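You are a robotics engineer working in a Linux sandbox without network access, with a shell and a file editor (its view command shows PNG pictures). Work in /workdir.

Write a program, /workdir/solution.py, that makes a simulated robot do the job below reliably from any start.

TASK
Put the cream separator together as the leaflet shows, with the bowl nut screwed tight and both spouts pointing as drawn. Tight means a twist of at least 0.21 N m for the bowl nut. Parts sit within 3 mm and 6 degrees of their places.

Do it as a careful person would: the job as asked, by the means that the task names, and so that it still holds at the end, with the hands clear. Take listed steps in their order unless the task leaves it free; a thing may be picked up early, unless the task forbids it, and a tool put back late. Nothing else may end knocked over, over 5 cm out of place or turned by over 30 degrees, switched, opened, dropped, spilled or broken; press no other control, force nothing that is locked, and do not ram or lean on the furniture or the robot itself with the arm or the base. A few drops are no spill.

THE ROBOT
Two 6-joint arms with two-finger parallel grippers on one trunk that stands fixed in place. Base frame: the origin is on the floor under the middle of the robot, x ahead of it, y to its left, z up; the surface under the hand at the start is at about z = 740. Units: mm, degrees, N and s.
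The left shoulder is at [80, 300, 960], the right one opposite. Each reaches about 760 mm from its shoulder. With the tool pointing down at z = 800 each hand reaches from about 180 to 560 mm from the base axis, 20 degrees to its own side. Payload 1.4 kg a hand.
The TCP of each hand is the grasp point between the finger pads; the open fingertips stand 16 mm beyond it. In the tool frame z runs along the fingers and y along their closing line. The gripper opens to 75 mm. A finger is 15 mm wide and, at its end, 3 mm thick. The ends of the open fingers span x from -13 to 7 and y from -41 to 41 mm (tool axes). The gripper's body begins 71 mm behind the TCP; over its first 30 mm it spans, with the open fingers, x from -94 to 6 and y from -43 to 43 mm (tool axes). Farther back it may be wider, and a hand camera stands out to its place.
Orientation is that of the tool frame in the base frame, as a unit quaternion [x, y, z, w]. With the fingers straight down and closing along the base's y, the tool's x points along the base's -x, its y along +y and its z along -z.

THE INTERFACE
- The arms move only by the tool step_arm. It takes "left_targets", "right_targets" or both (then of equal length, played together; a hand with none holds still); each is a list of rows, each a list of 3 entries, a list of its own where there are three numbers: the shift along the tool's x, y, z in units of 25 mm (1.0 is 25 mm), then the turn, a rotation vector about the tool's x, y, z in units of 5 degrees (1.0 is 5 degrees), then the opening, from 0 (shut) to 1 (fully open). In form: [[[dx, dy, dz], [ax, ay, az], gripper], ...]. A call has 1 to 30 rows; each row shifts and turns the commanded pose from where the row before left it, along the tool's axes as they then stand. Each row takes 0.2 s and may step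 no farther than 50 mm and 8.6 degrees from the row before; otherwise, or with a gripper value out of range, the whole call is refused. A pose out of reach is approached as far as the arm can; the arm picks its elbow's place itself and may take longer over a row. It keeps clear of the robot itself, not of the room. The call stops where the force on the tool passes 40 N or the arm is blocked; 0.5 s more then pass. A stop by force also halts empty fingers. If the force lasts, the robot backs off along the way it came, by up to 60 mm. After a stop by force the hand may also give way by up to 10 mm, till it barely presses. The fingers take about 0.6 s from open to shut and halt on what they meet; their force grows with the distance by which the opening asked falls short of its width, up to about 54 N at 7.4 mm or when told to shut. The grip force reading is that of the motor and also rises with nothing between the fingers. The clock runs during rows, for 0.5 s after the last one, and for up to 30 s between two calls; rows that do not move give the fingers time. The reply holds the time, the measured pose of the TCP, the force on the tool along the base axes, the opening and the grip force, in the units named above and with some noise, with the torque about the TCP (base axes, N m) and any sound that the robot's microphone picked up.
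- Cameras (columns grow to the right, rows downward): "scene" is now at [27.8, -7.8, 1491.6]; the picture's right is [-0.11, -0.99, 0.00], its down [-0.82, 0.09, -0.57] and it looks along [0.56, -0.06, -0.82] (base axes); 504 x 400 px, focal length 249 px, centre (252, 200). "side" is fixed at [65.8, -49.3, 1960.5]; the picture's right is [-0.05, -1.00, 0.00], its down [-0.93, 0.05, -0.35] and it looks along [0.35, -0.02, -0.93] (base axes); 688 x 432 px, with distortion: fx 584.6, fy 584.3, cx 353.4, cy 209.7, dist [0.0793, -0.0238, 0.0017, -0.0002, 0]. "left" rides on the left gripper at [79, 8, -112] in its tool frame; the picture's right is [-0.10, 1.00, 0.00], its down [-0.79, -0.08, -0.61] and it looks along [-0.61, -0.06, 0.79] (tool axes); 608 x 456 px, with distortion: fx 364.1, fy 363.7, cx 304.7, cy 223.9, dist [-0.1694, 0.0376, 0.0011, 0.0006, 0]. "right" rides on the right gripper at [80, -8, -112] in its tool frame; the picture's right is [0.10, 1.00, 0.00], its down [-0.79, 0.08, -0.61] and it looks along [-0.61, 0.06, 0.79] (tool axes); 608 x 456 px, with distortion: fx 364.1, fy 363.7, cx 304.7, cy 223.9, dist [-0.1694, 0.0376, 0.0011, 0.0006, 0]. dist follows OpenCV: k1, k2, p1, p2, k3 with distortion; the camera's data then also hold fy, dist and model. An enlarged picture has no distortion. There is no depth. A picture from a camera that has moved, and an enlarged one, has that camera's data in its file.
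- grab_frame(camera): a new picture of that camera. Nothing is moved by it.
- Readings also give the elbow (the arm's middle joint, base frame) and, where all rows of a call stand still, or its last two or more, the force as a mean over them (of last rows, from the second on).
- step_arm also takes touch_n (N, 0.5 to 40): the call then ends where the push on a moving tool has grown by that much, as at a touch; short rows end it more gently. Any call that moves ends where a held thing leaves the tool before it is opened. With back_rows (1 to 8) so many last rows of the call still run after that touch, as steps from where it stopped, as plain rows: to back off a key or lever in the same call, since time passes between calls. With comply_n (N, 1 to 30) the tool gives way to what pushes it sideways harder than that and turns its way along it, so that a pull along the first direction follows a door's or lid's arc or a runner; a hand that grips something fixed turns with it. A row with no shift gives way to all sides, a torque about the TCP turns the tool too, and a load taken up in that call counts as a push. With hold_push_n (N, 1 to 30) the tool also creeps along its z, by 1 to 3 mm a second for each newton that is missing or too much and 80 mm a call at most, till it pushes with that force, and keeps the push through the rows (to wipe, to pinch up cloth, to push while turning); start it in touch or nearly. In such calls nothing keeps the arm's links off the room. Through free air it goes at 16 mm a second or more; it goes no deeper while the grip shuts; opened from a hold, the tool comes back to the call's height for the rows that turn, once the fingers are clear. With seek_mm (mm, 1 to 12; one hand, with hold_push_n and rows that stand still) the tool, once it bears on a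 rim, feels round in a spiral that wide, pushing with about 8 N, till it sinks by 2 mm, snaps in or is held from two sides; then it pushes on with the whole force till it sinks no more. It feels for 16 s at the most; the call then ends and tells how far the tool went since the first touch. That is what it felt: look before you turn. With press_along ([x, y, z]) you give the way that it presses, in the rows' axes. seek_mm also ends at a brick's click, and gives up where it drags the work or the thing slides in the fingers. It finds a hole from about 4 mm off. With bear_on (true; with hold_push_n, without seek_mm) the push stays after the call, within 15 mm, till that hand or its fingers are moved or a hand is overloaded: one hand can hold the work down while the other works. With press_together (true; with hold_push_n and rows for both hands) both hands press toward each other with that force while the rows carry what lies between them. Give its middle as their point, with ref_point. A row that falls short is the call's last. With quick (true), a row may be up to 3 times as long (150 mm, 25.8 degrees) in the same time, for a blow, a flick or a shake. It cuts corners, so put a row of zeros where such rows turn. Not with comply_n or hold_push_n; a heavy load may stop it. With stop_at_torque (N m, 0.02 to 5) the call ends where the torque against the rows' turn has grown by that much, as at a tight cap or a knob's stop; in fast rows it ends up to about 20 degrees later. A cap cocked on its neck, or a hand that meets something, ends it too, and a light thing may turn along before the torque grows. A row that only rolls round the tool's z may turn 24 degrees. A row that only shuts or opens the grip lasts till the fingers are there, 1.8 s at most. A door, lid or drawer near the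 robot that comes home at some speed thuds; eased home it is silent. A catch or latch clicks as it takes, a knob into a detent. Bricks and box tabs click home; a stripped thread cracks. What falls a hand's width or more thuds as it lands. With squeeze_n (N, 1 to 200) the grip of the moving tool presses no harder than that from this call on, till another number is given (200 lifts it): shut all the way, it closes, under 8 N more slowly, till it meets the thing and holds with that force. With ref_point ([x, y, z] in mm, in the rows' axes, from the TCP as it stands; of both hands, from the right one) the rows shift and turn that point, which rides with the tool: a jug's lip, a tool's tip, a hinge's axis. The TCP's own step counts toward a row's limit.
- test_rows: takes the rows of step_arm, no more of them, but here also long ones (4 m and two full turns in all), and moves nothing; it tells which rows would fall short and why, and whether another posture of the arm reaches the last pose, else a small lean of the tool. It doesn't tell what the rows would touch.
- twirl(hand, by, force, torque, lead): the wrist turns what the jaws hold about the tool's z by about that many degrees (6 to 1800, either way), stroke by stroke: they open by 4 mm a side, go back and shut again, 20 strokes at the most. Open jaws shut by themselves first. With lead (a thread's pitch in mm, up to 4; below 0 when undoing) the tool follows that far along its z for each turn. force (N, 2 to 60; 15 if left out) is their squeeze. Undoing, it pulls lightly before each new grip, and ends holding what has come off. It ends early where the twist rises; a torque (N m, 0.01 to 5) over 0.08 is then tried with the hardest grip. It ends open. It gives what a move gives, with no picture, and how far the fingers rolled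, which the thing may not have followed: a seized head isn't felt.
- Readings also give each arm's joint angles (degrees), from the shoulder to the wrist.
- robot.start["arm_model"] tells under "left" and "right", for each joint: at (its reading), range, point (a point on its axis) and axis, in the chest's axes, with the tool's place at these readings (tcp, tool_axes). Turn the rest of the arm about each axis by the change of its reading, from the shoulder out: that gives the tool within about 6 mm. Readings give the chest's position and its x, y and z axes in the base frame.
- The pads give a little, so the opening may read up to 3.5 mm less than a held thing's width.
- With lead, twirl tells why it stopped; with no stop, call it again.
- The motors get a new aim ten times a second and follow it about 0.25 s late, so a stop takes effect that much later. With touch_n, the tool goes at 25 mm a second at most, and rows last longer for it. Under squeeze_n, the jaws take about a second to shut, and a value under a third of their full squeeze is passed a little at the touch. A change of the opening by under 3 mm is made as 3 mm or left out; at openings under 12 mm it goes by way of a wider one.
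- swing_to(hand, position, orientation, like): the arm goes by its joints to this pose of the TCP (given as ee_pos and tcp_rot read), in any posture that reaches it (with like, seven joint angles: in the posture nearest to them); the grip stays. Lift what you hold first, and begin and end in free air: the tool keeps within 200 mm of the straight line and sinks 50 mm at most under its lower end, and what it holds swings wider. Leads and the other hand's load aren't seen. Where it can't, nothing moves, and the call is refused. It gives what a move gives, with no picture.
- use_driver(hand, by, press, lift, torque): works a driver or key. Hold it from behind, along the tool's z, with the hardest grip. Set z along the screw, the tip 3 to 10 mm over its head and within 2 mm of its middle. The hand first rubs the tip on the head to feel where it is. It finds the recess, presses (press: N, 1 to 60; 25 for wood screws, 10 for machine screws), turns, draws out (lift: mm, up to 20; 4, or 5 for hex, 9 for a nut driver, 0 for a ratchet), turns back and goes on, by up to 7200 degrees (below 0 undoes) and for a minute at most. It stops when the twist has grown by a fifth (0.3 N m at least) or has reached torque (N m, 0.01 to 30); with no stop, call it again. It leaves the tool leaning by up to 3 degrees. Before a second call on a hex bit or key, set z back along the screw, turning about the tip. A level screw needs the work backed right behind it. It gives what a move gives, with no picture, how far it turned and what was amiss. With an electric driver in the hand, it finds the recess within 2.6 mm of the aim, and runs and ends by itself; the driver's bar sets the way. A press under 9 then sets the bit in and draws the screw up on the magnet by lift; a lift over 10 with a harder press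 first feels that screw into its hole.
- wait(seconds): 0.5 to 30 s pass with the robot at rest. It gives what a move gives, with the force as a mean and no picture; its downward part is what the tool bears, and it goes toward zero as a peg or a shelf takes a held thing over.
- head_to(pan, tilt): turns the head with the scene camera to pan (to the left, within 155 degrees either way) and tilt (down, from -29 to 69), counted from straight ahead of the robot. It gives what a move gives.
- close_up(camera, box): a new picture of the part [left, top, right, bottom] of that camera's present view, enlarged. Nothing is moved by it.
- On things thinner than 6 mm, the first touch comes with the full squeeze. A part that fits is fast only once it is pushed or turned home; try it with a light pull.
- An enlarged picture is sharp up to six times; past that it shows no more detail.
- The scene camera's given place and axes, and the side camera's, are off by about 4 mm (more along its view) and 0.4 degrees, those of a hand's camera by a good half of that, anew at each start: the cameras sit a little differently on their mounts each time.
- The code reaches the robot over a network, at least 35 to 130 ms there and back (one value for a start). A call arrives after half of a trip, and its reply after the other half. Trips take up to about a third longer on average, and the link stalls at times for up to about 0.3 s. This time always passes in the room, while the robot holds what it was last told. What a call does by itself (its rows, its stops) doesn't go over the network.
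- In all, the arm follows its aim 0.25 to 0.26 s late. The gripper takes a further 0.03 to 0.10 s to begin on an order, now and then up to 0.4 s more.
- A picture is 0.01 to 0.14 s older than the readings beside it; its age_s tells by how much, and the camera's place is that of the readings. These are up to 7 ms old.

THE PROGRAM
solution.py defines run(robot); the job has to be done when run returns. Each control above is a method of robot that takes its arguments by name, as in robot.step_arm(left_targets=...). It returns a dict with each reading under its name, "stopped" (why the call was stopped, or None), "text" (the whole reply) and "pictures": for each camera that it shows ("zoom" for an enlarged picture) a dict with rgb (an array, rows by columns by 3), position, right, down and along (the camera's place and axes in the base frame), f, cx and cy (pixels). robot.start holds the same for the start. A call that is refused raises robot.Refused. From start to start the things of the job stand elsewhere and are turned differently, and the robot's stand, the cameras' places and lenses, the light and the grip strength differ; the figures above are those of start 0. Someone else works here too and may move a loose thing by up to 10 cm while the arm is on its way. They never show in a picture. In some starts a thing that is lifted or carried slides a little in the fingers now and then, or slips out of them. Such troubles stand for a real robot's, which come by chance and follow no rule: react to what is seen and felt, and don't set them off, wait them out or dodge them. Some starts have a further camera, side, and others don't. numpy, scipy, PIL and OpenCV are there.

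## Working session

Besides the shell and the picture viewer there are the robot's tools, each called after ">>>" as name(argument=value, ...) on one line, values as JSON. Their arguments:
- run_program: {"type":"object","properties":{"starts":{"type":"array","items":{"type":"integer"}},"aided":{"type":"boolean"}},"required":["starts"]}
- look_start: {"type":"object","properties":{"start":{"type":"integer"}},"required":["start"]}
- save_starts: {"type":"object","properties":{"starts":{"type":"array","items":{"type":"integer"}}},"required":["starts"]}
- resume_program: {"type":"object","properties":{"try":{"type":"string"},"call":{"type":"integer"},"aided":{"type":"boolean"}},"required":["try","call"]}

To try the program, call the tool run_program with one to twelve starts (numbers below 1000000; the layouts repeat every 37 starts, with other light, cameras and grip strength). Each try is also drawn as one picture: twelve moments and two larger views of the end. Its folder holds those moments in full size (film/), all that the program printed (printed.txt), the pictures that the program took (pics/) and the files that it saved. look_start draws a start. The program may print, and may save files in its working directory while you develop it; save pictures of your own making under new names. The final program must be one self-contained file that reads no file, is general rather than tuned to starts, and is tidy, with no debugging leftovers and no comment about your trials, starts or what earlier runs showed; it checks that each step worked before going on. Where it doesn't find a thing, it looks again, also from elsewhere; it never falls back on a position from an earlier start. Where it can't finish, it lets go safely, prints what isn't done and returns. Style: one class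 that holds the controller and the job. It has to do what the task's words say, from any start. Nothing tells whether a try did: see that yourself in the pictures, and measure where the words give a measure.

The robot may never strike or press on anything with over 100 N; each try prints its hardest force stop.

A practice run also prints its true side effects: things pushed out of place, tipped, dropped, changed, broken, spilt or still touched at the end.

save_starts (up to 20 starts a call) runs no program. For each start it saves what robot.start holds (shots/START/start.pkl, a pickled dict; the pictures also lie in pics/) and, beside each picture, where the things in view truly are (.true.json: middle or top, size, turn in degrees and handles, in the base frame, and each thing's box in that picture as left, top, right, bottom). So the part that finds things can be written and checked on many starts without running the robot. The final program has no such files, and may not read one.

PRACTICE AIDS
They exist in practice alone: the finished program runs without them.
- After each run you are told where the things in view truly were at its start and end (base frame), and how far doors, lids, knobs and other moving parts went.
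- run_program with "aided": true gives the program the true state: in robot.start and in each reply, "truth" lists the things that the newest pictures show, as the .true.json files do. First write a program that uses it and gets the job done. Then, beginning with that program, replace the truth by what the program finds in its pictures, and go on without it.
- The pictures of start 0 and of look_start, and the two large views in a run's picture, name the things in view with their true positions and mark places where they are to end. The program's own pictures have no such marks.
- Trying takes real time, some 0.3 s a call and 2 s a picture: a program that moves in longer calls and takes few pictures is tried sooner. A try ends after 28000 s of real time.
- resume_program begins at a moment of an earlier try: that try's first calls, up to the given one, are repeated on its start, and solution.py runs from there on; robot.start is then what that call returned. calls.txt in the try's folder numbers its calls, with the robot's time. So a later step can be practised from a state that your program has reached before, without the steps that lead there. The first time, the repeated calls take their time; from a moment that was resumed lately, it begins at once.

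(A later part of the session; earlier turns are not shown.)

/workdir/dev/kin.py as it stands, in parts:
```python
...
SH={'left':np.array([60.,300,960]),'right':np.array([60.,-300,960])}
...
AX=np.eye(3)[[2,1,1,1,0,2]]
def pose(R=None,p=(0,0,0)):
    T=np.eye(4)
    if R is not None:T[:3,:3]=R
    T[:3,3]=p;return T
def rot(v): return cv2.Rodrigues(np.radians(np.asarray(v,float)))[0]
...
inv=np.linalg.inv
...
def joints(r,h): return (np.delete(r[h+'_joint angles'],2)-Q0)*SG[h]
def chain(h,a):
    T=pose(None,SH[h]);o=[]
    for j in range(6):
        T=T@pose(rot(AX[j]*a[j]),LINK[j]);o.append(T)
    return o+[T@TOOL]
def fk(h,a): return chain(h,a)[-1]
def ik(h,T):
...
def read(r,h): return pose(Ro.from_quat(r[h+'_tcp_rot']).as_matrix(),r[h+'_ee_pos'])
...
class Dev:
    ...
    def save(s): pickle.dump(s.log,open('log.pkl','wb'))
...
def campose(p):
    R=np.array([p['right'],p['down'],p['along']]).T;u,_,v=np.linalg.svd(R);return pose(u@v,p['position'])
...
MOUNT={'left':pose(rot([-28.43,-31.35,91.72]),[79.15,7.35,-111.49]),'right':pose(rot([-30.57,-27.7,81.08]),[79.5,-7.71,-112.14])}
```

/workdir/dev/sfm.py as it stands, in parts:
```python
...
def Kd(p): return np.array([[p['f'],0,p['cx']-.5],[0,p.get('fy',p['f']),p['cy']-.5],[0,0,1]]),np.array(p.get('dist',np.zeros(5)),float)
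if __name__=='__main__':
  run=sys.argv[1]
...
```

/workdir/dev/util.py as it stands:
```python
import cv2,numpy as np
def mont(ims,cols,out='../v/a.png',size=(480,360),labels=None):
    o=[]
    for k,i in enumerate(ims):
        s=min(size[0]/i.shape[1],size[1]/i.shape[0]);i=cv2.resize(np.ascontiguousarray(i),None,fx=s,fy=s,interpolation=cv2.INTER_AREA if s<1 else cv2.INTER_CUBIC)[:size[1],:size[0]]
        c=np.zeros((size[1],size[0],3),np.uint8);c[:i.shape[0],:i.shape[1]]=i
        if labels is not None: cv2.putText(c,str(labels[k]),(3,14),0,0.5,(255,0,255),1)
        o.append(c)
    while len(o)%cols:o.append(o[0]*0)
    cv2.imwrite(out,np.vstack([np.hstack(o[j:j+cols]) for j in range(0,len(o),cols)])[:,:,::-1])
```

View /workdir/v/a.png

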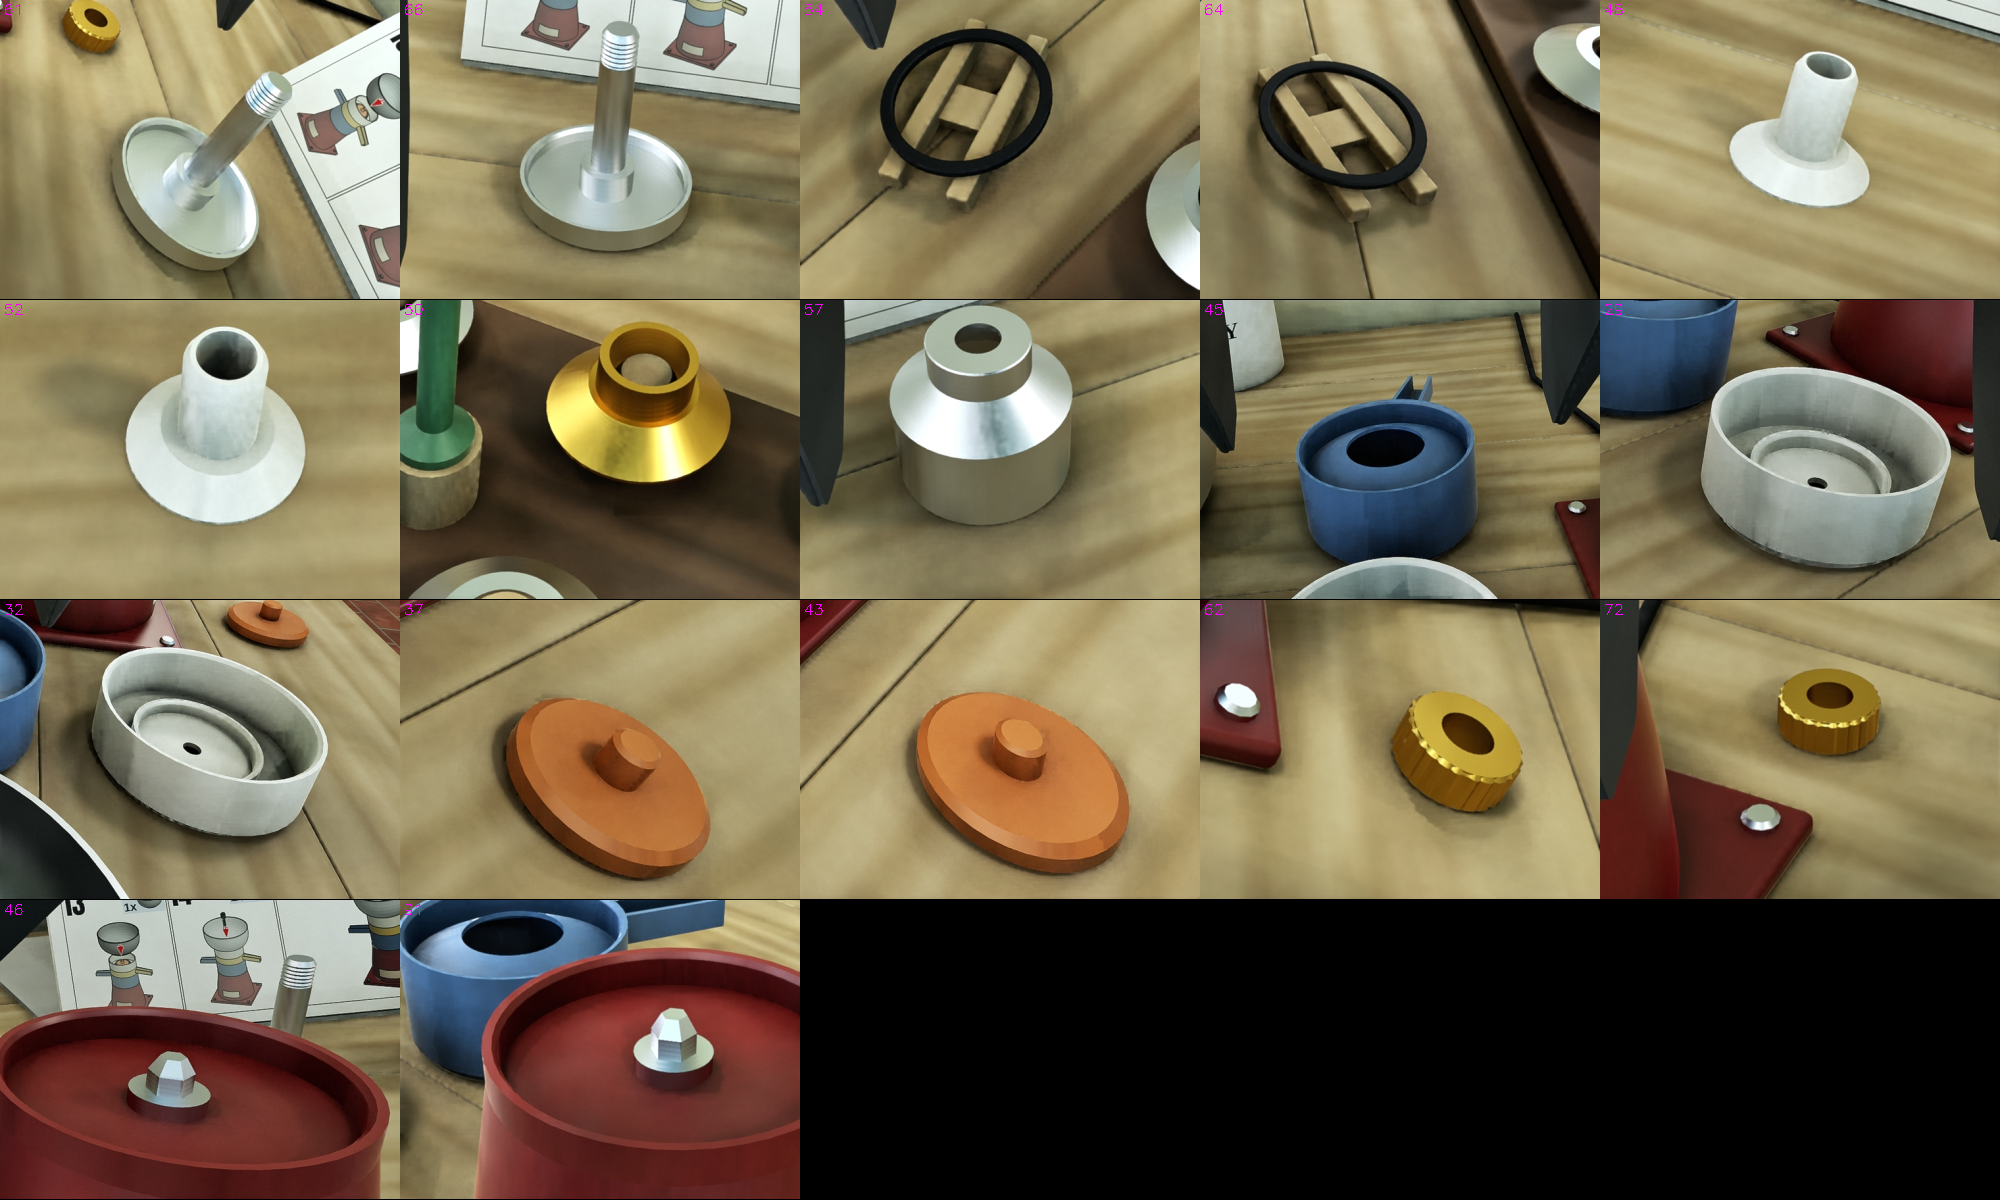

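View /workdir/v/b.png

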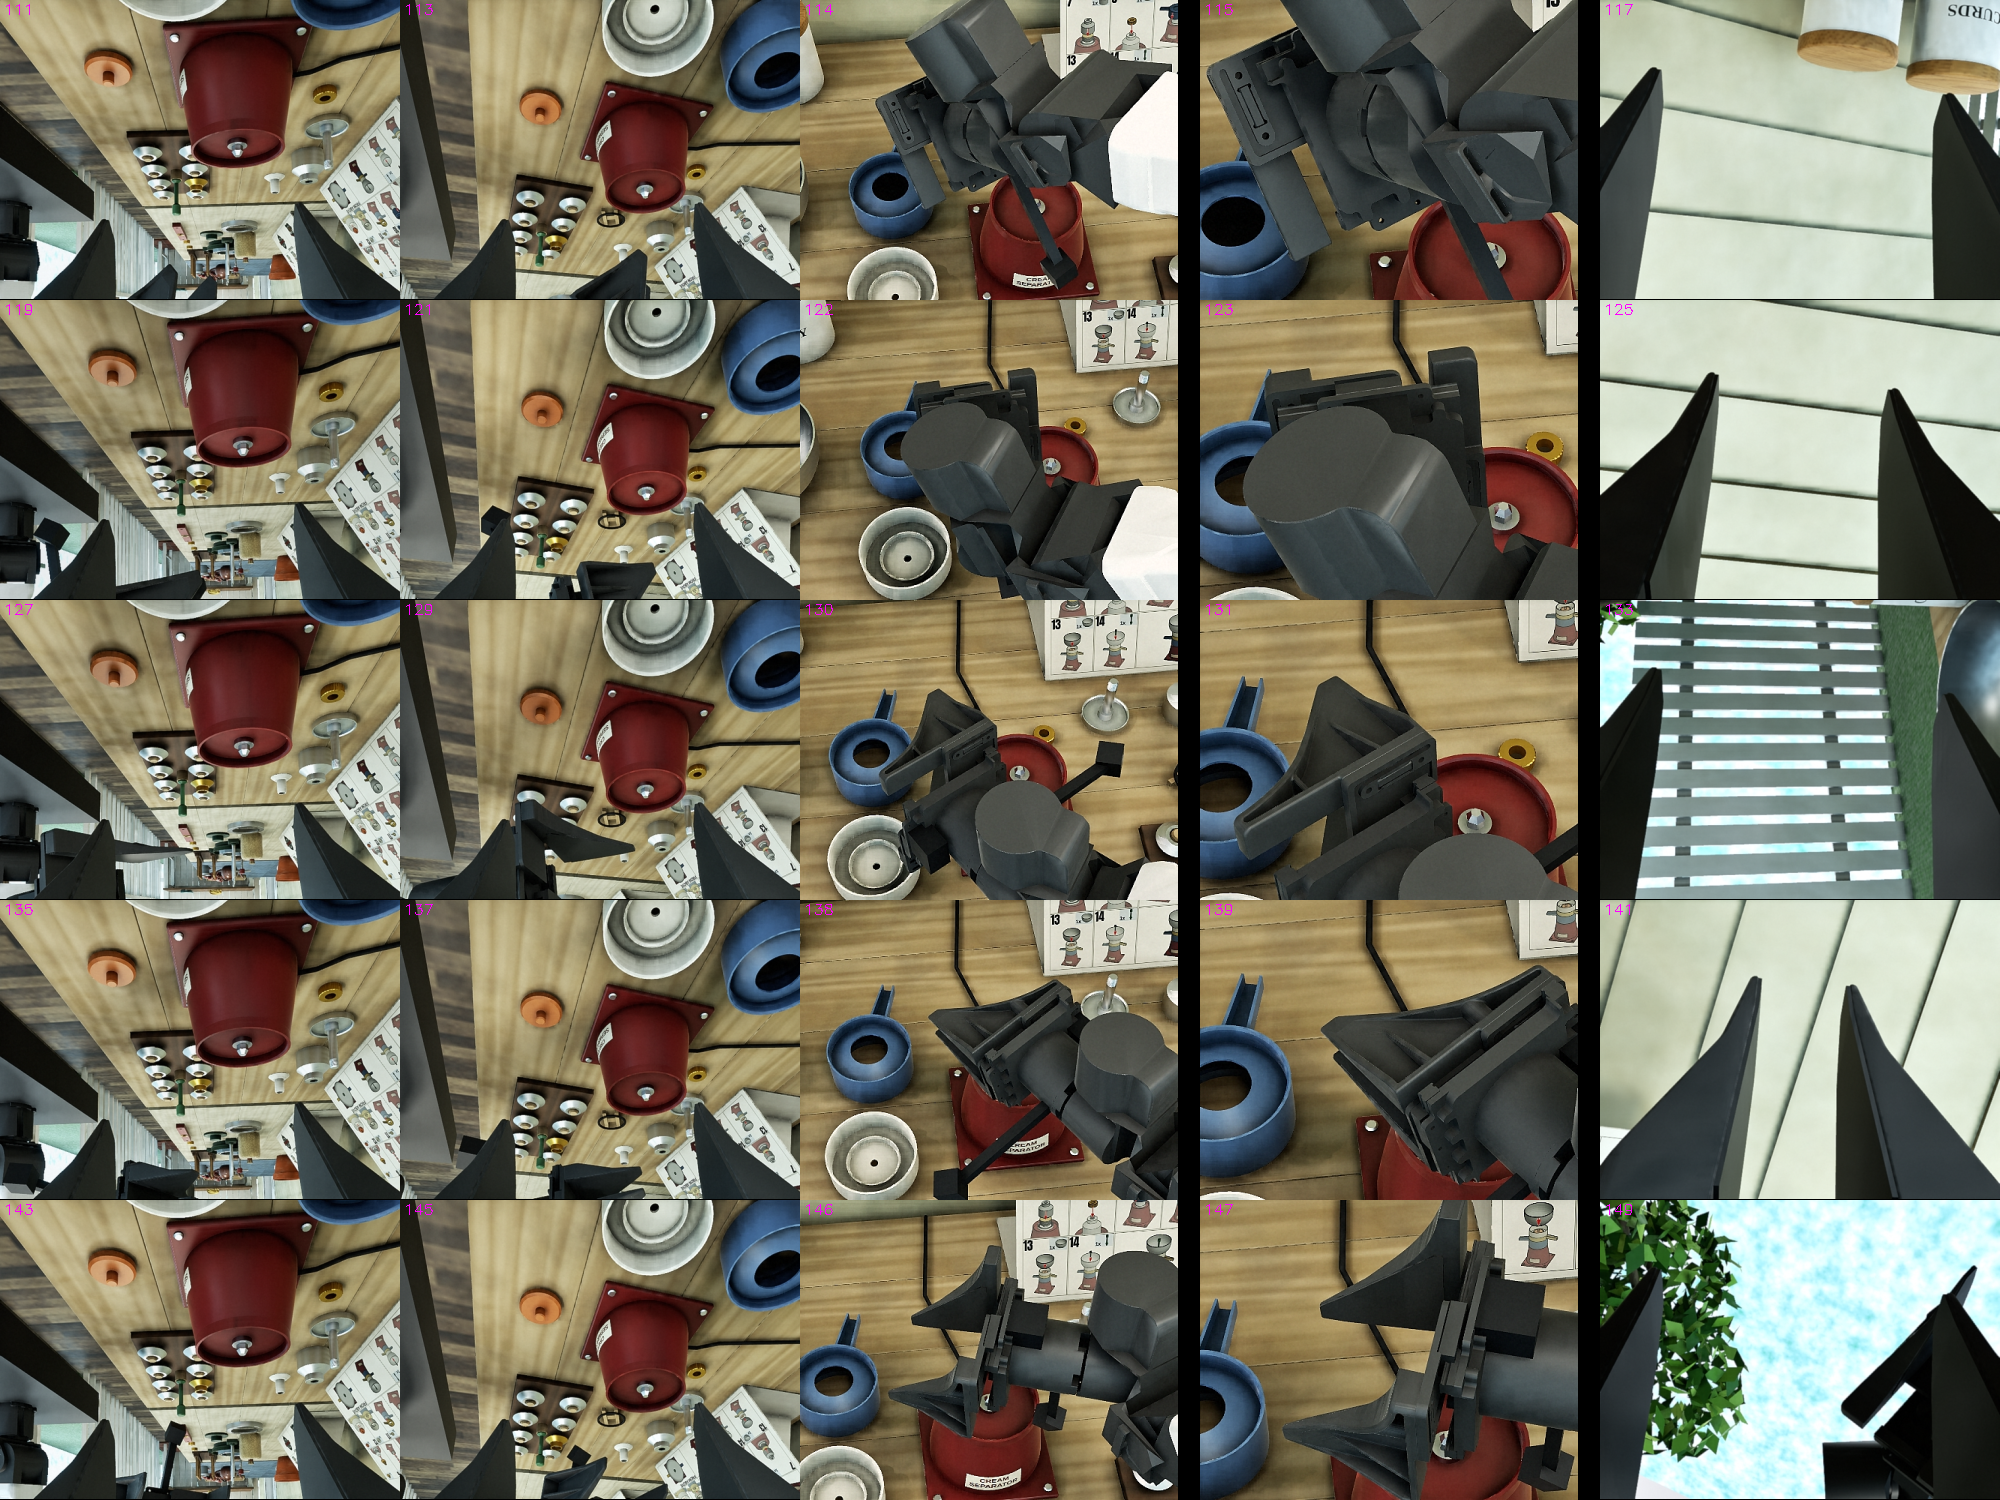

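```bash
cd /workdir/dev && cat > core0.py <<'E'
from kin import *
from types import SimpleNamespace as NS
from scipy.spatial import ConvexHull
def apply(T,P): return np.asarray(P)@T[:3,:3].T+T[:3,3]
def unit(v): return v/np.maximum(np.linalg.norm(v,axis=-1,keepdims=True),1e-9)
def lathe_edges(prof,eye,step,smooth=()):
    """points, tangents, outward normals, vertex index, share of next vertex"""
    out=[]
    seg=np.diff(prof,axis=0);nrm=unit(np.c_[seg[:,1],-seg[:,0]])
    rho,phi=np.hypot(*eye[:2]),np.arctan2(eye[1],eye[0])
    for i,(r,z) in enumerate(prof):
        if r>1 and i not in smooth:
            a=phi+np.linspace(0,2*np.pi,int(np.clip(6.28*r/step,12,120)),endpoint=False);c,s=np.cos(a),np.sin(a)
            n=unit(nrm[max(i-1,0)]+nrm[min(i,len(nrm)-1)]);o=0*a
            out.append(np.c_[r*c,r*s,z+o,-s,c,o,n[0]*c,n[0]*s,n[1]+o,i+o,o])
    for i,(d,n) in enumerate(zip(seg,nrm)):
        L=np.hypot(*d)
        if abs(n[0])<1e-3 or L<2.5:continue
        k=(prof[i,0]-n[1]*(eye[2]-prof[i,1])/n[0])/rho
        if abs(k)>=1 or n[0]<0:continue
        m=int(max(1,L/step*1.5));t=(np.arange(m)+.5)/m;o=0*t
        for a in phi+np.arccos(k)*np.array([1,-1]):
            c,s=np.cos(a),np.sin(a);r,z=(prof[i]+t[:,None]*d).T
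            out.append(np.c_[r*c,r*s,z,d[0]*c/L+o,d[0]*s/L+o,d[1]/L+o,n[0]*c+o,n[0]*s+o,n[1]+o,i+o,t])
    return np.vstack(out)
def lathe_hides(prof,eye,P):
    d=unit(eye-P)[:,None];p=P[:,None]
    r0,z0=prof[:-1].T;dr,dz=np.diff(prof,axis=0).T;dz=np.where(abs(dz)<1e-2,1e-2,dz);k=dr/dz
    m=r0+k*(p[...,2]-z0);q=k*d[...,2]
    a=d[...,0]**2+d[...,1]**2-q*q;b=p[...,0]*d[...,0]+p[...,1]*d[...,1]-m*q;c=p[...,0]**2+p[...,1]**2-m*m
    disc=b*b-a*c;root=np.sqrt(abs(disc));hit=np.zeros(len(P),bool)
    for s in (1,-1):
        t=(-b+s*root)/a;u=(p[...,2]+t*d[...,2]-z0)/dz
        hit|=((disc>0)&(t>0.05)&(u>=0)&(u<=1)).any(1)
    return hit
def hull_hides(eq,eye,P):
    a=P@eq[:,:3].T+eq[:,3];b=eq[:,:3]@eye+eq[:,3]
    t=a/(a-b+1e-12)
    return (np.where(a>b,t,0).max(1).clip(0,None)<np.where(a<b,t,1).min(1).clip(None,1))
def project(p,Y):
    x,y=Y[...,0]/Y[...,2],Y[...,1]/Y[...,2];k1,k2,p1,p2,k3=p.get('dist',np.zeros(5));r=x*x+y*y;s=1+r*(k1+r*(k2+r*k3))
    return np.stack([(x*s+2*p1*x*y+p2*(r+2*x*x))*p['f']+p['cx']-.5,(y*s+p1*(r+2*y*y)+2*p2*x*y)*p.get('fy',p['f'])+p['cy']-.5],-1)
def features(rgb):
    g=np.log(cv2.GaussianBlur(rgb.astype(np.float32),(0,0),.7)+60)
    return g@np.array([[.33,.9,.45],[.34,-.9,.45],[.33,0,-.9]],np.float32)
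def scan(img,uv,n,R,K=3):
    s=np.arange(-R-2,R+2.01,1.);t=np.c_[-n[:,1],n[:,0]];pr=0
    for k in (-2,-1,0,1,2):
        m=(uv[:,None]+s[None,:,None]*n[:,None]+k*t[:,None]).astype(np.float32)
        pr=pr+cv2.remap(img,m,None,cv2.INTER_LINEAR,borderMode=cv2.BORDER_REPLICATE)
    g=np.linalg.norm(pr[:,2:]-pr[:,:-2],axis=2)/5
    a,b,c=g[:,:-2],g[:,1:-1],g[:,2:]
    pk=(b>a)&(b>=c)&(b>.035)
    off=s[2:-2]+np.where(pk,.5*(a-c)/np.minimum(a-2*b+c,-1e-9),0);st=b*pk
    i=np.argsort(-st,1)[:,:K]
    return np.take_along_axis(off,i,1),np.take_along_axis(st,i,1)
MASS=[(1,[0,0,130],1.4),(2,[120,0,55],1.0),(3,[0,0,-50],.45),(4,[0,0,-10],.4),(5,[-10,0,-80],.8)]
def grav(h,a):
    C=chain(h,a);t=np.zeros(6)
    for k,p,m in MASS:
        P=C[k]@np.r_[p,1]
        for j in range(k+1): t[j]+=np.cross((P-C[j][:,3])[:3]/1000,[0,0,-9.81*m])@(C[j][:3,:3]@AX[j])
    return t
def jtw(h,a):
    C=chain(h,a);w=np.array([C[j][:3,:3]@AX[j] for j in range(6)])*np.pi/180
    return np.c_[w,np.cross([c[:3,3] for c in C[:6]],w)].T
def ltw(T):
    w=T[:3,:3].T*np.pi/180
    return np.r_[np.c_[w,np.cross(T[:3,3],w)],np.c_[np.zeros((3,3)),T[:3,:3].T]].T
def se(v): return pose(rot(v[:3]),v[3:])
E
cat > prof.py <<'E'
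PROF={
'base':[(0,0),(76,8),(56,108),(56,120),(52,120),(52,110),(13,110),(13,118),(7,118),(7,125),(3.5,131),(0,131)],
'bottom':[(0,0),(35,0),(35,11),(33,11),(32,4),(10.5,4),(10.5,17),(7.5,17),(7.5,64),(7,78),(5.5,80),(0,80)],
'ring':[(26.5,0),(31,0),(31,4),(26.5,4),(26.5,0.1)],
'cone':[(0,0),(24,0.5),(15,8),(11,8),(11,35),(9,39),(8,39),(8,5)],
'disc':[(0,0),(25.7,0.5),(16,10),(12,10),(12,8)],
'neck':[(0,0),(25.7,0.5),(16,10),(14.5,10),(14.5,21),(12,21),(12,8)],
'hood':[(0,0),(31.5,0),(31.5,35),(17,48),(17,58),(16,59),(8,59),(8,56)],
'nut':[(0,0),(16,0),(16,12),(15,13),(7,13),(7,0)],
'float':[(0,0),(24,0),(29,3),(29,11),(26,14),(7,14),(7,25),(6,26),(0,26)],
'milk':[(50,0),(51,6),(56,6),(56,59),(53,59),(52,46),(26,55),(26,53)],
'cream':[(50,0),(51,6),(56,6),(56,34),(53,34),(52,18),(22,24),(22,22)],
'chamber':[(0,0),(50,0),(51,6),(56,6),(56,43),(53,43),(52,10),(34,10),(34,16),(31,16),(31,10),(5,10),(5,6)],
'tank':[(0,0),(50,0),(56,7),(72,22),(82,45),(86,75),(84,75),(80,45),(70,24),(50,10),(10,10),(10,25),(7,25),(7,5)],
}
E
cat > t.py <<'E'
from core0 import *
from util import *
from prof import PROF
L=[l for l in pickle.load(open('../runs/006_start0/log.pkl','rb')) if l[0]=='pic']
POS={'base':(440,-120,740),'bottom':(608,-280,740),'ring':(480,-379,749),'cone':(558,-528,740),'disc':(301,-315,763),'neck':(377,-482,763),'hood':(604,-399,740),'milk':(539,64,740),'cream':(353.7,385.5,740),'chamber':(393,67,740),'float':(293,-104,740),'nut':(582,-185,740),'tank':(545,262,740),'plug':(338,-440,740)}
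ims=[]
for l in L:
    if l[1]=='scene' and l[5] in POS and l[5] not in('ring','cone'):
        n=l[5];im=l[2]['rgb'].copy();T=campose(l[2])
        if n in PROF:
            pr=np.array(PROF[n],float);eye=T[:3,3]-POS[n];E=lathe_edges(pr,eye,2);E=E[~lathe_hides(pr,eye,E[:,:3]+.15*E[:,6:9])]
            for u,v in project(l[2],apply(inv(T),E[:,:3]+POS[n])):cv2.circle(im,(int(u+.5),int(v+.5)),1,(0,255,255),-1)
        else:
            for z in range(750,880,10):
                u,v=project(l[2],apply(inv(T),[338,-440,z]));cv2.circle(im,(int(u+.5),int(v+.5)),2,(0,255,255),-1)
        ims.append(im)
mont(ims,4,size=(504,400))
E
python3 t.py
```

```text
(no output)
```

View /workdir/v/a.png

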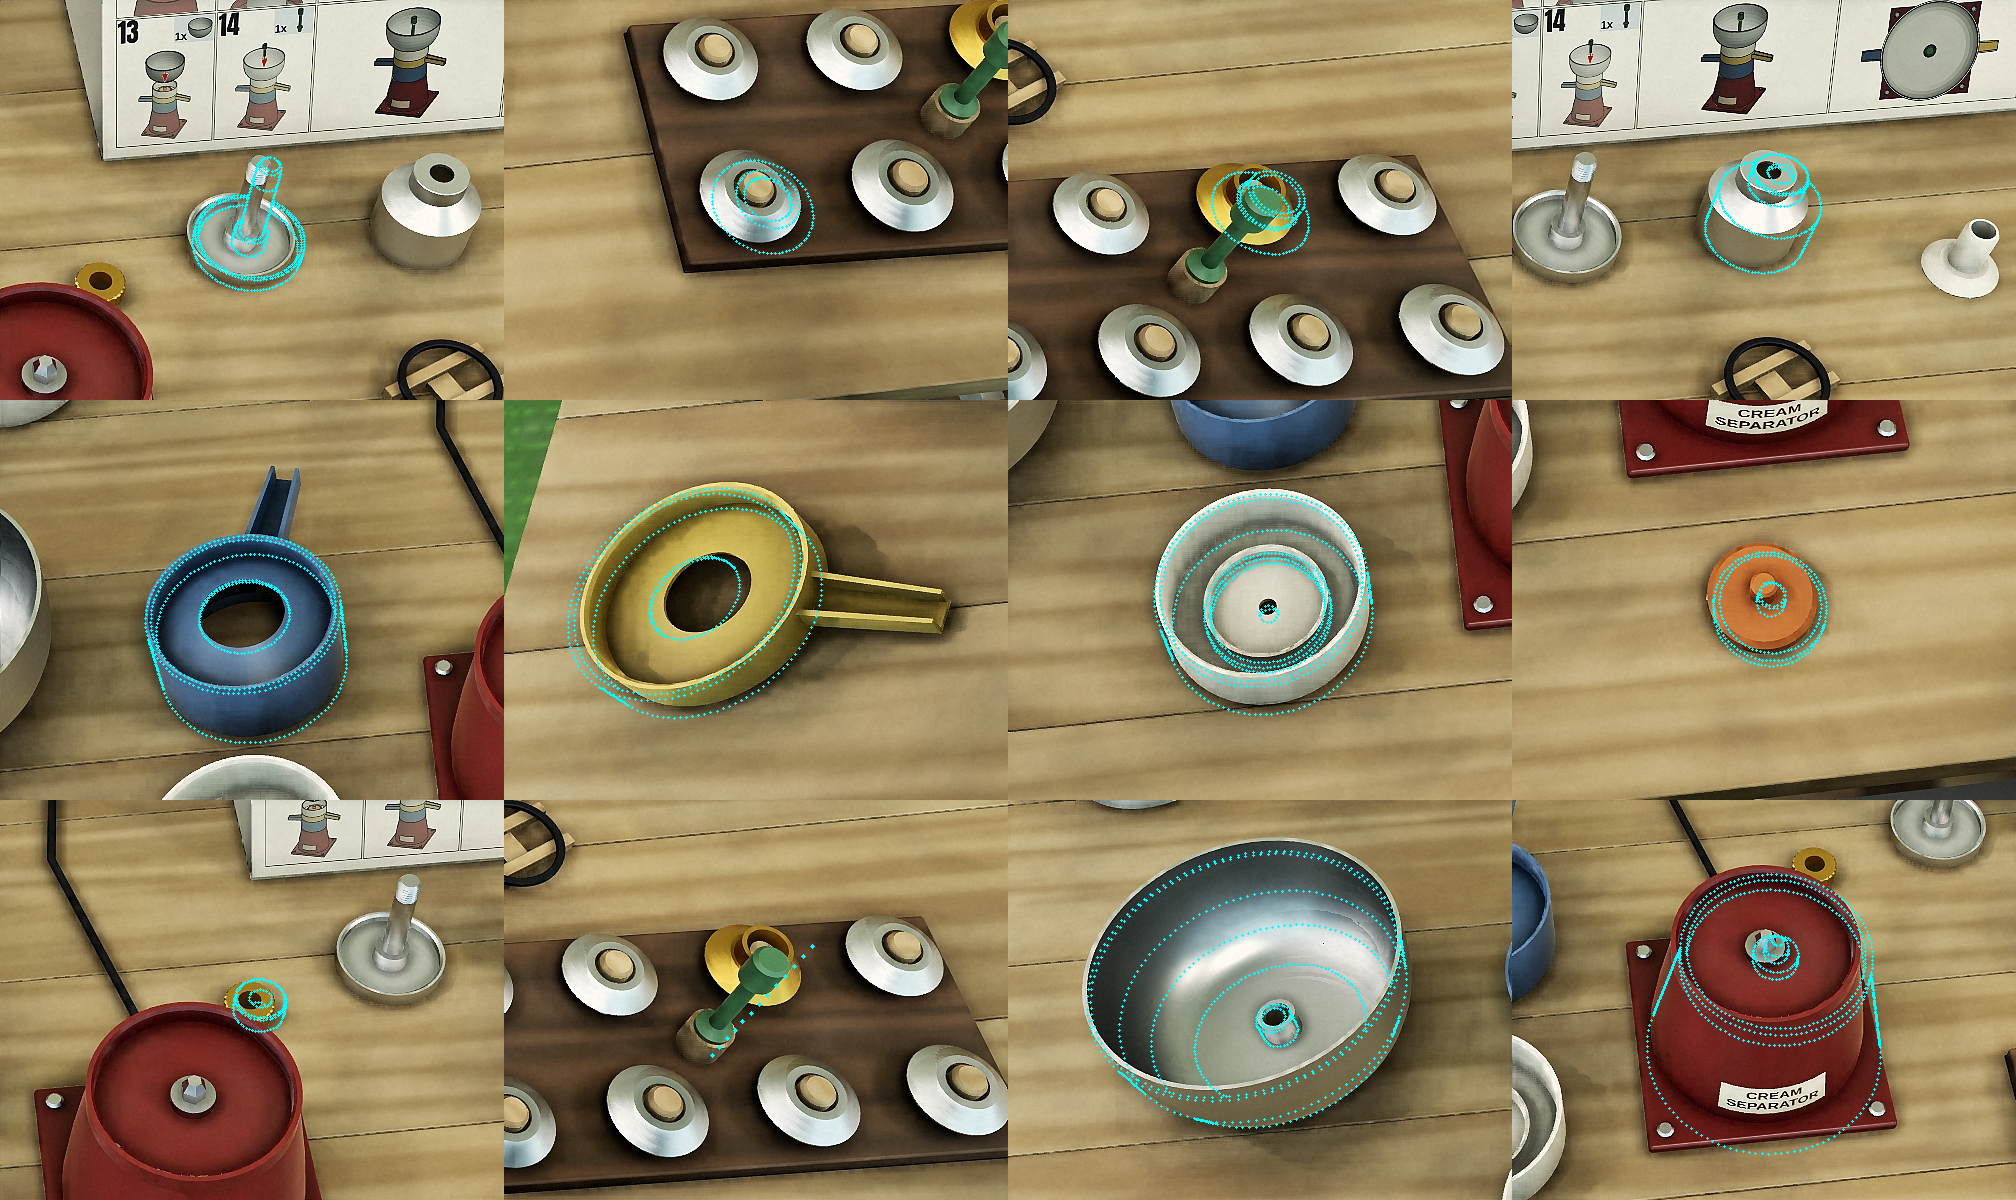

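```bash
cd /workdir/dev && cat >> prof.py <<'E'
PROF['plug']=[(0,0),(5,0),(6,15),(11,15),(11,17),(5.5,22),(5.5,70),(10,76),(10,95),(8.5,97),(0,97)]
PROF['socket']=[(13,12),(13,37),(7,37)]
PROF['peg']=[(9,12),(9,36),(7.5,38),(0,38)]
PROF['base'][1]=(72,8)
E
cat >> core0.py <<'E'
def orient(img):
    gx,gy=cv2.Sobel(img,-1,1,0,scale=.25),cv2.Sobel(img,-1,0,1,scale=.25)
    a,b,c=(gx*gx).sum(2),(gy*gy).sum(2),(gx*gy).sum(2)
    return np.dstack([a-b,2*c])/(a+b+.12**2)[...,None]
E
cat > ba.py <<'E'
from core0 import *
from util import *
from prof import PROF
import os,sys
L=[l for r in('006','005') for l in pickle.load(open(f'../runs/{r}_start0/log.pkl','rb'))]
pics=[];cmd={};last={};lash={h:np.zeros(6) for h in SH};k=0
for l in L:
    if l[0]=='move':
        h=l[1];cmd[h]=ik(h,l[2]);a=joints(l[3],h);lash[h]=np.clip(lash[h]+(a-last.get(h,a))/.2,-1,1);last[h]=a;k+=1;continue
    if l[5] in('own','rack') or (l[1]=='scene' and l[5] in('','grip')):continue
    p=NS(cam=l[1],d=l[2],tag=l[5],k=k,zoom=l[6] is not None)
    if p.cam!='scene':
        p.a=ik(p.cam,read(l[3],p.cam));p.g=grav(p.cam,p.a);p.lash=lash[p.cam].copy();p.lag=cmd[p.cam]-p.a
    pics.append(p)
del L
mask={}
for h in SH:
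    m=np.percentile([cv2.cvtColor(p.d['rgb'],cv2.COLOR_RGB2GRAY) for p in pics if p.cam==h and not p.zoom],70,axis=0)
    mask[h]=cv2.erode((m>110).astype(np.uint8),np.ones((9,9)));nat=[p.d for p in pics if p.cam==h and not p.zoom][0]
O=[('base',437,-121,740),('bottom',608,-280,740),('ring',480,-379,749),('cone',558,-528,740),('neck',377,-482,763),('hood',604,-399,740),('milk',539,64,740),('cream',353.7,385.5,740),('chamber',393,67,740),('float',293,-104,740),('nut',582,-185,740),('tank',545,265,740),('plug',338,-440,762),('socket',338,-440,740)]
for x,y in[(301,-315),(298,-397),(295,-479),(292,-561),(383,-318),(380,-400),(374,-564)]:O+=[('disc',x,y,763),('peg',x,y,740)]
SM={'tank':(3,4,7,8,9),'bottom':(8,)}
x0=[];sd=[]
def var(v,s):
    v=np.ravel(v);i=len(x0);x0.extend(v);sd.extend(np.broadcast_to(np.ravel(s),v.shape));return np.arange(i,i+len(v))
OFF={'left':[-.1,.5,0,2.7,-.43,.14],'right':[0.1,-.22,-.3,-4.35,-.13,5.5]}
V={h:NS(off=var(OFF[h],2),flex=var([0,.035,.035,.2,.7,.3],[1e-3,.05,.05,.3,.5,.5]),lash=var([-.13,0,0,0,-.05,-.03],.1),mount=var(np.zeros(6),[.3]*3+[2.5]*3)) for h in SH}
VS=var(np.zeros(6),[.5]*3+[5]*3)
VP={n:var(p,np.where(np.array(p)==0,.01,2.)).reshape(-1,2) for n,p in PROF.items()}
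VO=[var(o[1:],[.4,.4,.02 if o[3]==740 else .4] if o[0] in('bottom','ring','cone','neck','hood','chamber','float','disc') else [10,10,.02]) for o in O]
VK={k:var(np.zeros(6),.05) for k in {p.k for p in pics if p.cam!='scene'}}
x0=np.array(x0,float);sd=np.array(sd);x=x0.copy()
def cam(p):
    if p.cam=='scene':
        T=campose(p.d)@se(x[VS]);return T,VS,ltw(T)
    v=V[p.cam];a=p.a+x[v.off]+x[v.flex]*p.g+x[v.lash]*p.lash+x[VK[p.k]];T=fk(p.cam,a)@MOUNT[p.cam]@se(x[v.mount]);J=jtw(p.cam,a)
    return T,np.r_[v.off,v.flex,v.lash,VK[p.k],v.mount],np.c_[J,J*p.g,J*p.lash,J,ltw(T)]
def samples(p,T,o,px=7):
    n=O[o][0];c=x[VO[o]];eye=T[:3,3]-c;Y=apply(inv(T),c+[0,0,20])
    if Y[2]<50 or np.hypot(*Y[:2])>1.6*Y[2]:return
    pr=x[VP[n]];E=lathe_edges(pr,eye,px*Y[2]/p.d['f'],SM.get(n,()));Y=apply(inv(T),E[:,:3]+c);uv=project(p.d,Y);H,W=p.d['rgb'].shape[:2]
    ok=(uv>6).all(1)&(uv<[W-7,H-7]).all(1)&(Y[:,2]>30)&(np.hypot(Y[:,0],Y[:,1])<1.3*Y[:,2])
    if p.cam!='scene':
        m=project(nat,Y).astype(int).clip(0,[607,455]);ok&=mask[p.cam][m[:,1],m[:,0]]>0
    E=E[ok]
    for j in range(len(O)):
        if len(E)<5:return
        cj=x[VO[j]]
        if j==o or np.linalg.norm(cj-c)<260 and np.linalg.norm(cj-T[:3,3])<np.linalg.norm(eye)+40: E=E[~lathe_hides(x[VP[O[j][0]]],T[:3,3]-cj,E[:,:3]+.15*E[:,6:9]+c-cj)]
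    if len(E)>=5:return E
def step(shift,R,c,freeprof):
    global x
    H=np.diag(1/sd**2);
    if not freeprof:
        for v in VP.values():H[v.ravel(),v.ravel()]*=1e4
    g=H@(x0-x);tot=[];st={}
    for p in pics:
        T,ic,B=cam(p);img=features(p.d['rgb']);Ti=inv(T)
        if shift:om=cv2.GaussianBlur(orient(img),(0,0),2.5 if p.zoom else 1.2)
        for o in range(len(O)):
            if shift and O[o][0] in('peg','socket'):continue
            E=samples(p,T,o)
            if E is None:continue
            P=E[:,:3]+x[VO[o]];uv=project(p.d,apply(Ti,P));A=np.stack([(project(p.d,apply(Ti,P+.01*e))-uv)*100 for e in np.eye(3)],2)
            t=unit(np.einsum('nij,nj->ni',A,E[:,3:6]));n=np.c_[t[:,1],-t[:,0]];sh=np.zeros(2);ppm=p.d['f']/apply(Ti,P)[:,2].mean()
            if shift:
                if len(E)<25:continue
                r=shift*ppm;G=np.stack(np.meshgrid(*[np.linspace(-r,r,31)]*2),-1).reshape(-1,2)
                s=(cv2.remap(om,(G[:,None]+uv).astype(np.float32),None,1)*np.c_[n[:,0]**2-n[:,1]**2,2*n[:,0]*n[:,1]]).sum(2).mean(1);sh=G[s.argmax()]
            off,s=scan(img,uv+sh,n,int(max(2,R*ppm)))
            sig=max(.4,c*ppm);j=(np.log(s/(s+.15)+1e-9)-.5*(off/(2*sig))**2).argmax(1);off=off[np.arange(len(j)),j];s=s[np.arange(len(j)),j]
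            w=s/(s+.1)/(1+(off/sig)**2)**2/(.5**2+(.1*ppm)**2)*min(1,40/len(E))*(1 if ppm>1.3 else .15)
            if shift:w=w/(1+(np.linalg.norm(sh)/ppm/(shift/3))**2)**2
            r=off+n@sh;gq=np.einsum('ni,nij->nj',n,A)
            ip=VP[O[o][0]];Jp=np.zeros((len(E),len(ip)+1,2));d=np.c_[(gq[:,:2]*unit(E[:,:2])).sum(1),gq[:,2]];vi=E[:,9].astype(int)
            Jp[np.arange(len(E)),vi]=d*(1-E[:,10:]);Jp[np.arange(len(E)),vi+1]+=d*E[:,10:]
            J=np.c_[-np.c_[np.cross(P,gq),gq]@B,gq,Jp[:,:-1].reshape(len(E),-1)];I=np.r_[ic,VO[o],ip.ravel()]
            H[np.ix_(I,I)]+=J.T@(J*w[:,None]);g[I]+=J.T@(w*r);tot+=list(abs(r[s>0])/ppm)
    x=x+np.linalg.solve(H,g);print(shift,R,c,len(tot),np.median(tot),flush=True)
    return np.sqrt(np.diag(inv(H)))
def draw(p,s=1):
    im=cv2.resize(p.d['rgb'],None,fx=s,fy=s,interpolation=cv2.INTER_CUBIC);T=cam(p)[0]
    for o in range(len(O)):
        E=samples(p,T,o,8)
        if E is None:continue
        for u,v in (project(p.d,apply(inv(T),E[:,:3]+x[VO[o]]))+.5)*s-.5:cv2.circle(im,(int(u*16),int(v*16)),12,(255,0,255) if O[o][0]!='base' else (0,255,255),-1,cv2.LINE_AA,4)
    return im if p.cam=='scene' else im[::-1,::-1]
def report():
    for h in SH:print(h,{k:x[v] for k,v in vars(V[h]).items()})
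    print(x[VS]);print([(o[0],x[v]) for o,v in zip(O,VO)][:16])
    for n,v in VP.items():print(n,' '.join('(%.1f,%.1f)'%tuple(a) for a in x[v]))
    print('slack',np.std([x[v] for v in VK.values()],0))
if __name__=='__main__':
    for a in[(14,2,1,0),(10,2,1,0),(6,2,1,0),(0,4,1.5,1),(0,3,1,1),(0,3,1,1),(0,2,.7,1),(0,2,.5,1),(0,2,.4,1),(0,1.5,.3,1),(0,1.5,.25,1),(0,1,.2,1)]:step(*a)
    np.save('x.npy',x);report()
    ims=[]
    for n in ['bottom','ring','cone','disc2','neck','hood','milk','cream','chamber','float','nut','plug','tank','base','spindle']:
        ims+=[draw([p for p in pics if p.tag==n][-1])]
    mont(ims,4,size=(504,380))
E
time OMP_NUM_THREADS=1 python3 ba.py
```

```text
14 2 1 122209 7.487023227441001
10 2 1 132337 2.362850540988616
6 2 1 133693 1.230040499643187
0 4 1.5 145438 0.9630145766948917
0 3 1 140741 0.6962728663542821
0 3 1 141279 0.6488959165478658
0 2 0.7 136155 0.56109091183138
0 2 0.5 135599 0.5503715415889007
0 2 0.4 134757 0.5529179825477839
0 1.5 0.3 134319 0.5473061283571836
0 1.5 0.25 132880 0.5568888087750399
0 1 0.2 134571 0.557583699024285
left {'off': array([ 0.25,  2.33, -2.25,  2.84, -0.17,  0.21]), 'flex': array([ 0.  , -0.08,  0.08,  0.08, -0.52, -0.03]), 'lash': array([-0.19, -0.06, -0.02, -0.04, -0.02, -0.07]), 'mount': array([ 0.23,  0.08,  0.03,  0.51, -2.4 , -3.24])}
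right {'off': array([ 0.58, -5.37,  4.51, -4.57, -0.16,  5.88]), 'flex': array([ 0.  ,  0.25, -0.13,  0.26,  2.85, -0.47]), 'lash': array([-0.11, -0.01, -0.01, -0.01, -0.18,  0.01]), 'mount': array([ 0.41, -0.05, -0.03, -0.7 ,  1.71, -2.88])}
[ -0.24  -0.97  -0.15  19.44  -0.02 -11.48]
[('base', array([ 448.8 , -122.93,  740.  ])), ('bottom', array([ 608.08, -279.11,  740.  ])), ('ring', array([ 480.78, -378.83,  749.46])), ('cone', array([ 559.6 , -525.91,  740.  ])), ('neck', array([ 378.46, -480.86,  763.33])), ('hood', array([ 604.58, -397.09,  740.  ])), ('milk', array([537.41,  63.43, 740.  ])), ('cream', array([349.32, 388.34, 740.  ])), ('chamber', array([391.59,  64.11, 740.  ])), ('float', array([ 292.72, -107.96,  740.  ])), ('nut', array([ 578.2 , -182.19,  740.01])), ('tank', array([547.47, 265.52, 740.  ])), ('plug', array([ 338.65, -439.43,  762.  ])), ('socket', array([ 338.95, -439.42,  740.  ])), ('disc', array([ 302.35, -317.96,  762.33])), ('peg', array([ 301.3 , -317.06,  740.  ]))]
base (0.0,0.0) (71.4,7.4) (56.5,103.5) (56.0,115.3) (52.4,115.7) (51.3,110.1) (12.1,105.6) (12.0,114.1) (6.2,112.6) (6.2,122.4) (2.5,127.3) (0.0,131.0)
bottom (0.0,0.0) (34.7,0.0) (34.8,10.0) (34.8,9.9) (32.8,3.0) (10.8,4.1) (10.9,16.1) (6.9,16.2) (6.9,64.0) (6.9,76.1) (5.4,78.7) (0.0,80.0)
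ring (26.4,-0.0) (30.5,0.0) (31.3,1.8) (25.6,1.8) (26.4,-0.1)
cone (0.0,0.0) (24.1,-0.4) (15.2,7.5) (10.7,7.2) (10.6,34.9) (8.0,38.4) (7.8,38.5) (8.0,5.0)
disc (0.0,0.0) (25.8,2.3) (15.3,11.6) (10.8,11.6) (10.8,11.6)
neck (0.0,0.0) (25.8,2.3) (15.2,11.3) (13.3,8.7) (13.2,21.7) (10.7,22.1) (9.3,12.7)
hood (0.0,0.0) (31.0,0.0) (31.0,34.2) (17.3,46.7) (17.3,57.9) (17.3,57.9) (7.2,58.3) (7.9,57.6)
nut (0.0,0.0) (15.6,0.0) (15.8,10.3) (15.9,10.4) (7.1,11.4) (5.7,-0.0)
float (0.0,0.0) (26.9,-0.0) (28.9,2.1) (29.0,9.3) (26.0,12.5) (6.9,12.2) (7.0,24.3) (7.0,24.3) (0.0,26.0)
milk (51.7,-0.0) (51.0,6.0) (56.0,5.4) (56.1,58.1) (52.5,56.1) (51.9,44.7) (24.4,54.1) (24.6,51.5)
cream (50.0,-0.0) (51.0,6.0) (57.6,3.5) (57.3,28.7) (54.1,28.3) (52.6,13.6) (22.8,18.7) (22.7,18.5)
chamber (0.0,0.0) (50.8,-0.0) (51.0,6.0) (56.3,5.2) (56.5,41.3) (55.1,42.7) (52.9,8.3) (33.9,8.1) (34.3,17.3) (30.7,15.1) (31.0,8.2) (4.4,8.4) (4.9,5.2)
tank (0.0,0.0) (49.3,0.0) (57.1,4.6) (72.0,22.0) (83.1,44.9) (87.4,75.9) (87.3,76.0) (80.0,45.0) (70.0,24.0) (50.0,10.0) (9.0,10.5) (9.2,24.3) (6.4,25.1) (7.7,5.4)
plug (0.0,0.0) (5.0,0.0) (6.0,15.0) (11.0,14.9) (9.9,15.3) (4.5,19.4) (4.4,62.8) (9.0,69.2) (8.8,88.5) (8.3,92.8) (0.0,97.1)
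socket (12.0,10.2) (11.9,34.0) (7.0,37.0)
peg (10.6,11.9) (10.0,33.8) (9.1,36.9) (0.0,38.0)
slack [0.1  0.04 0.05 0.05 0.11 0.05]
real	1m32.155s
user	1m32.342s
sys	0m0.624s
```

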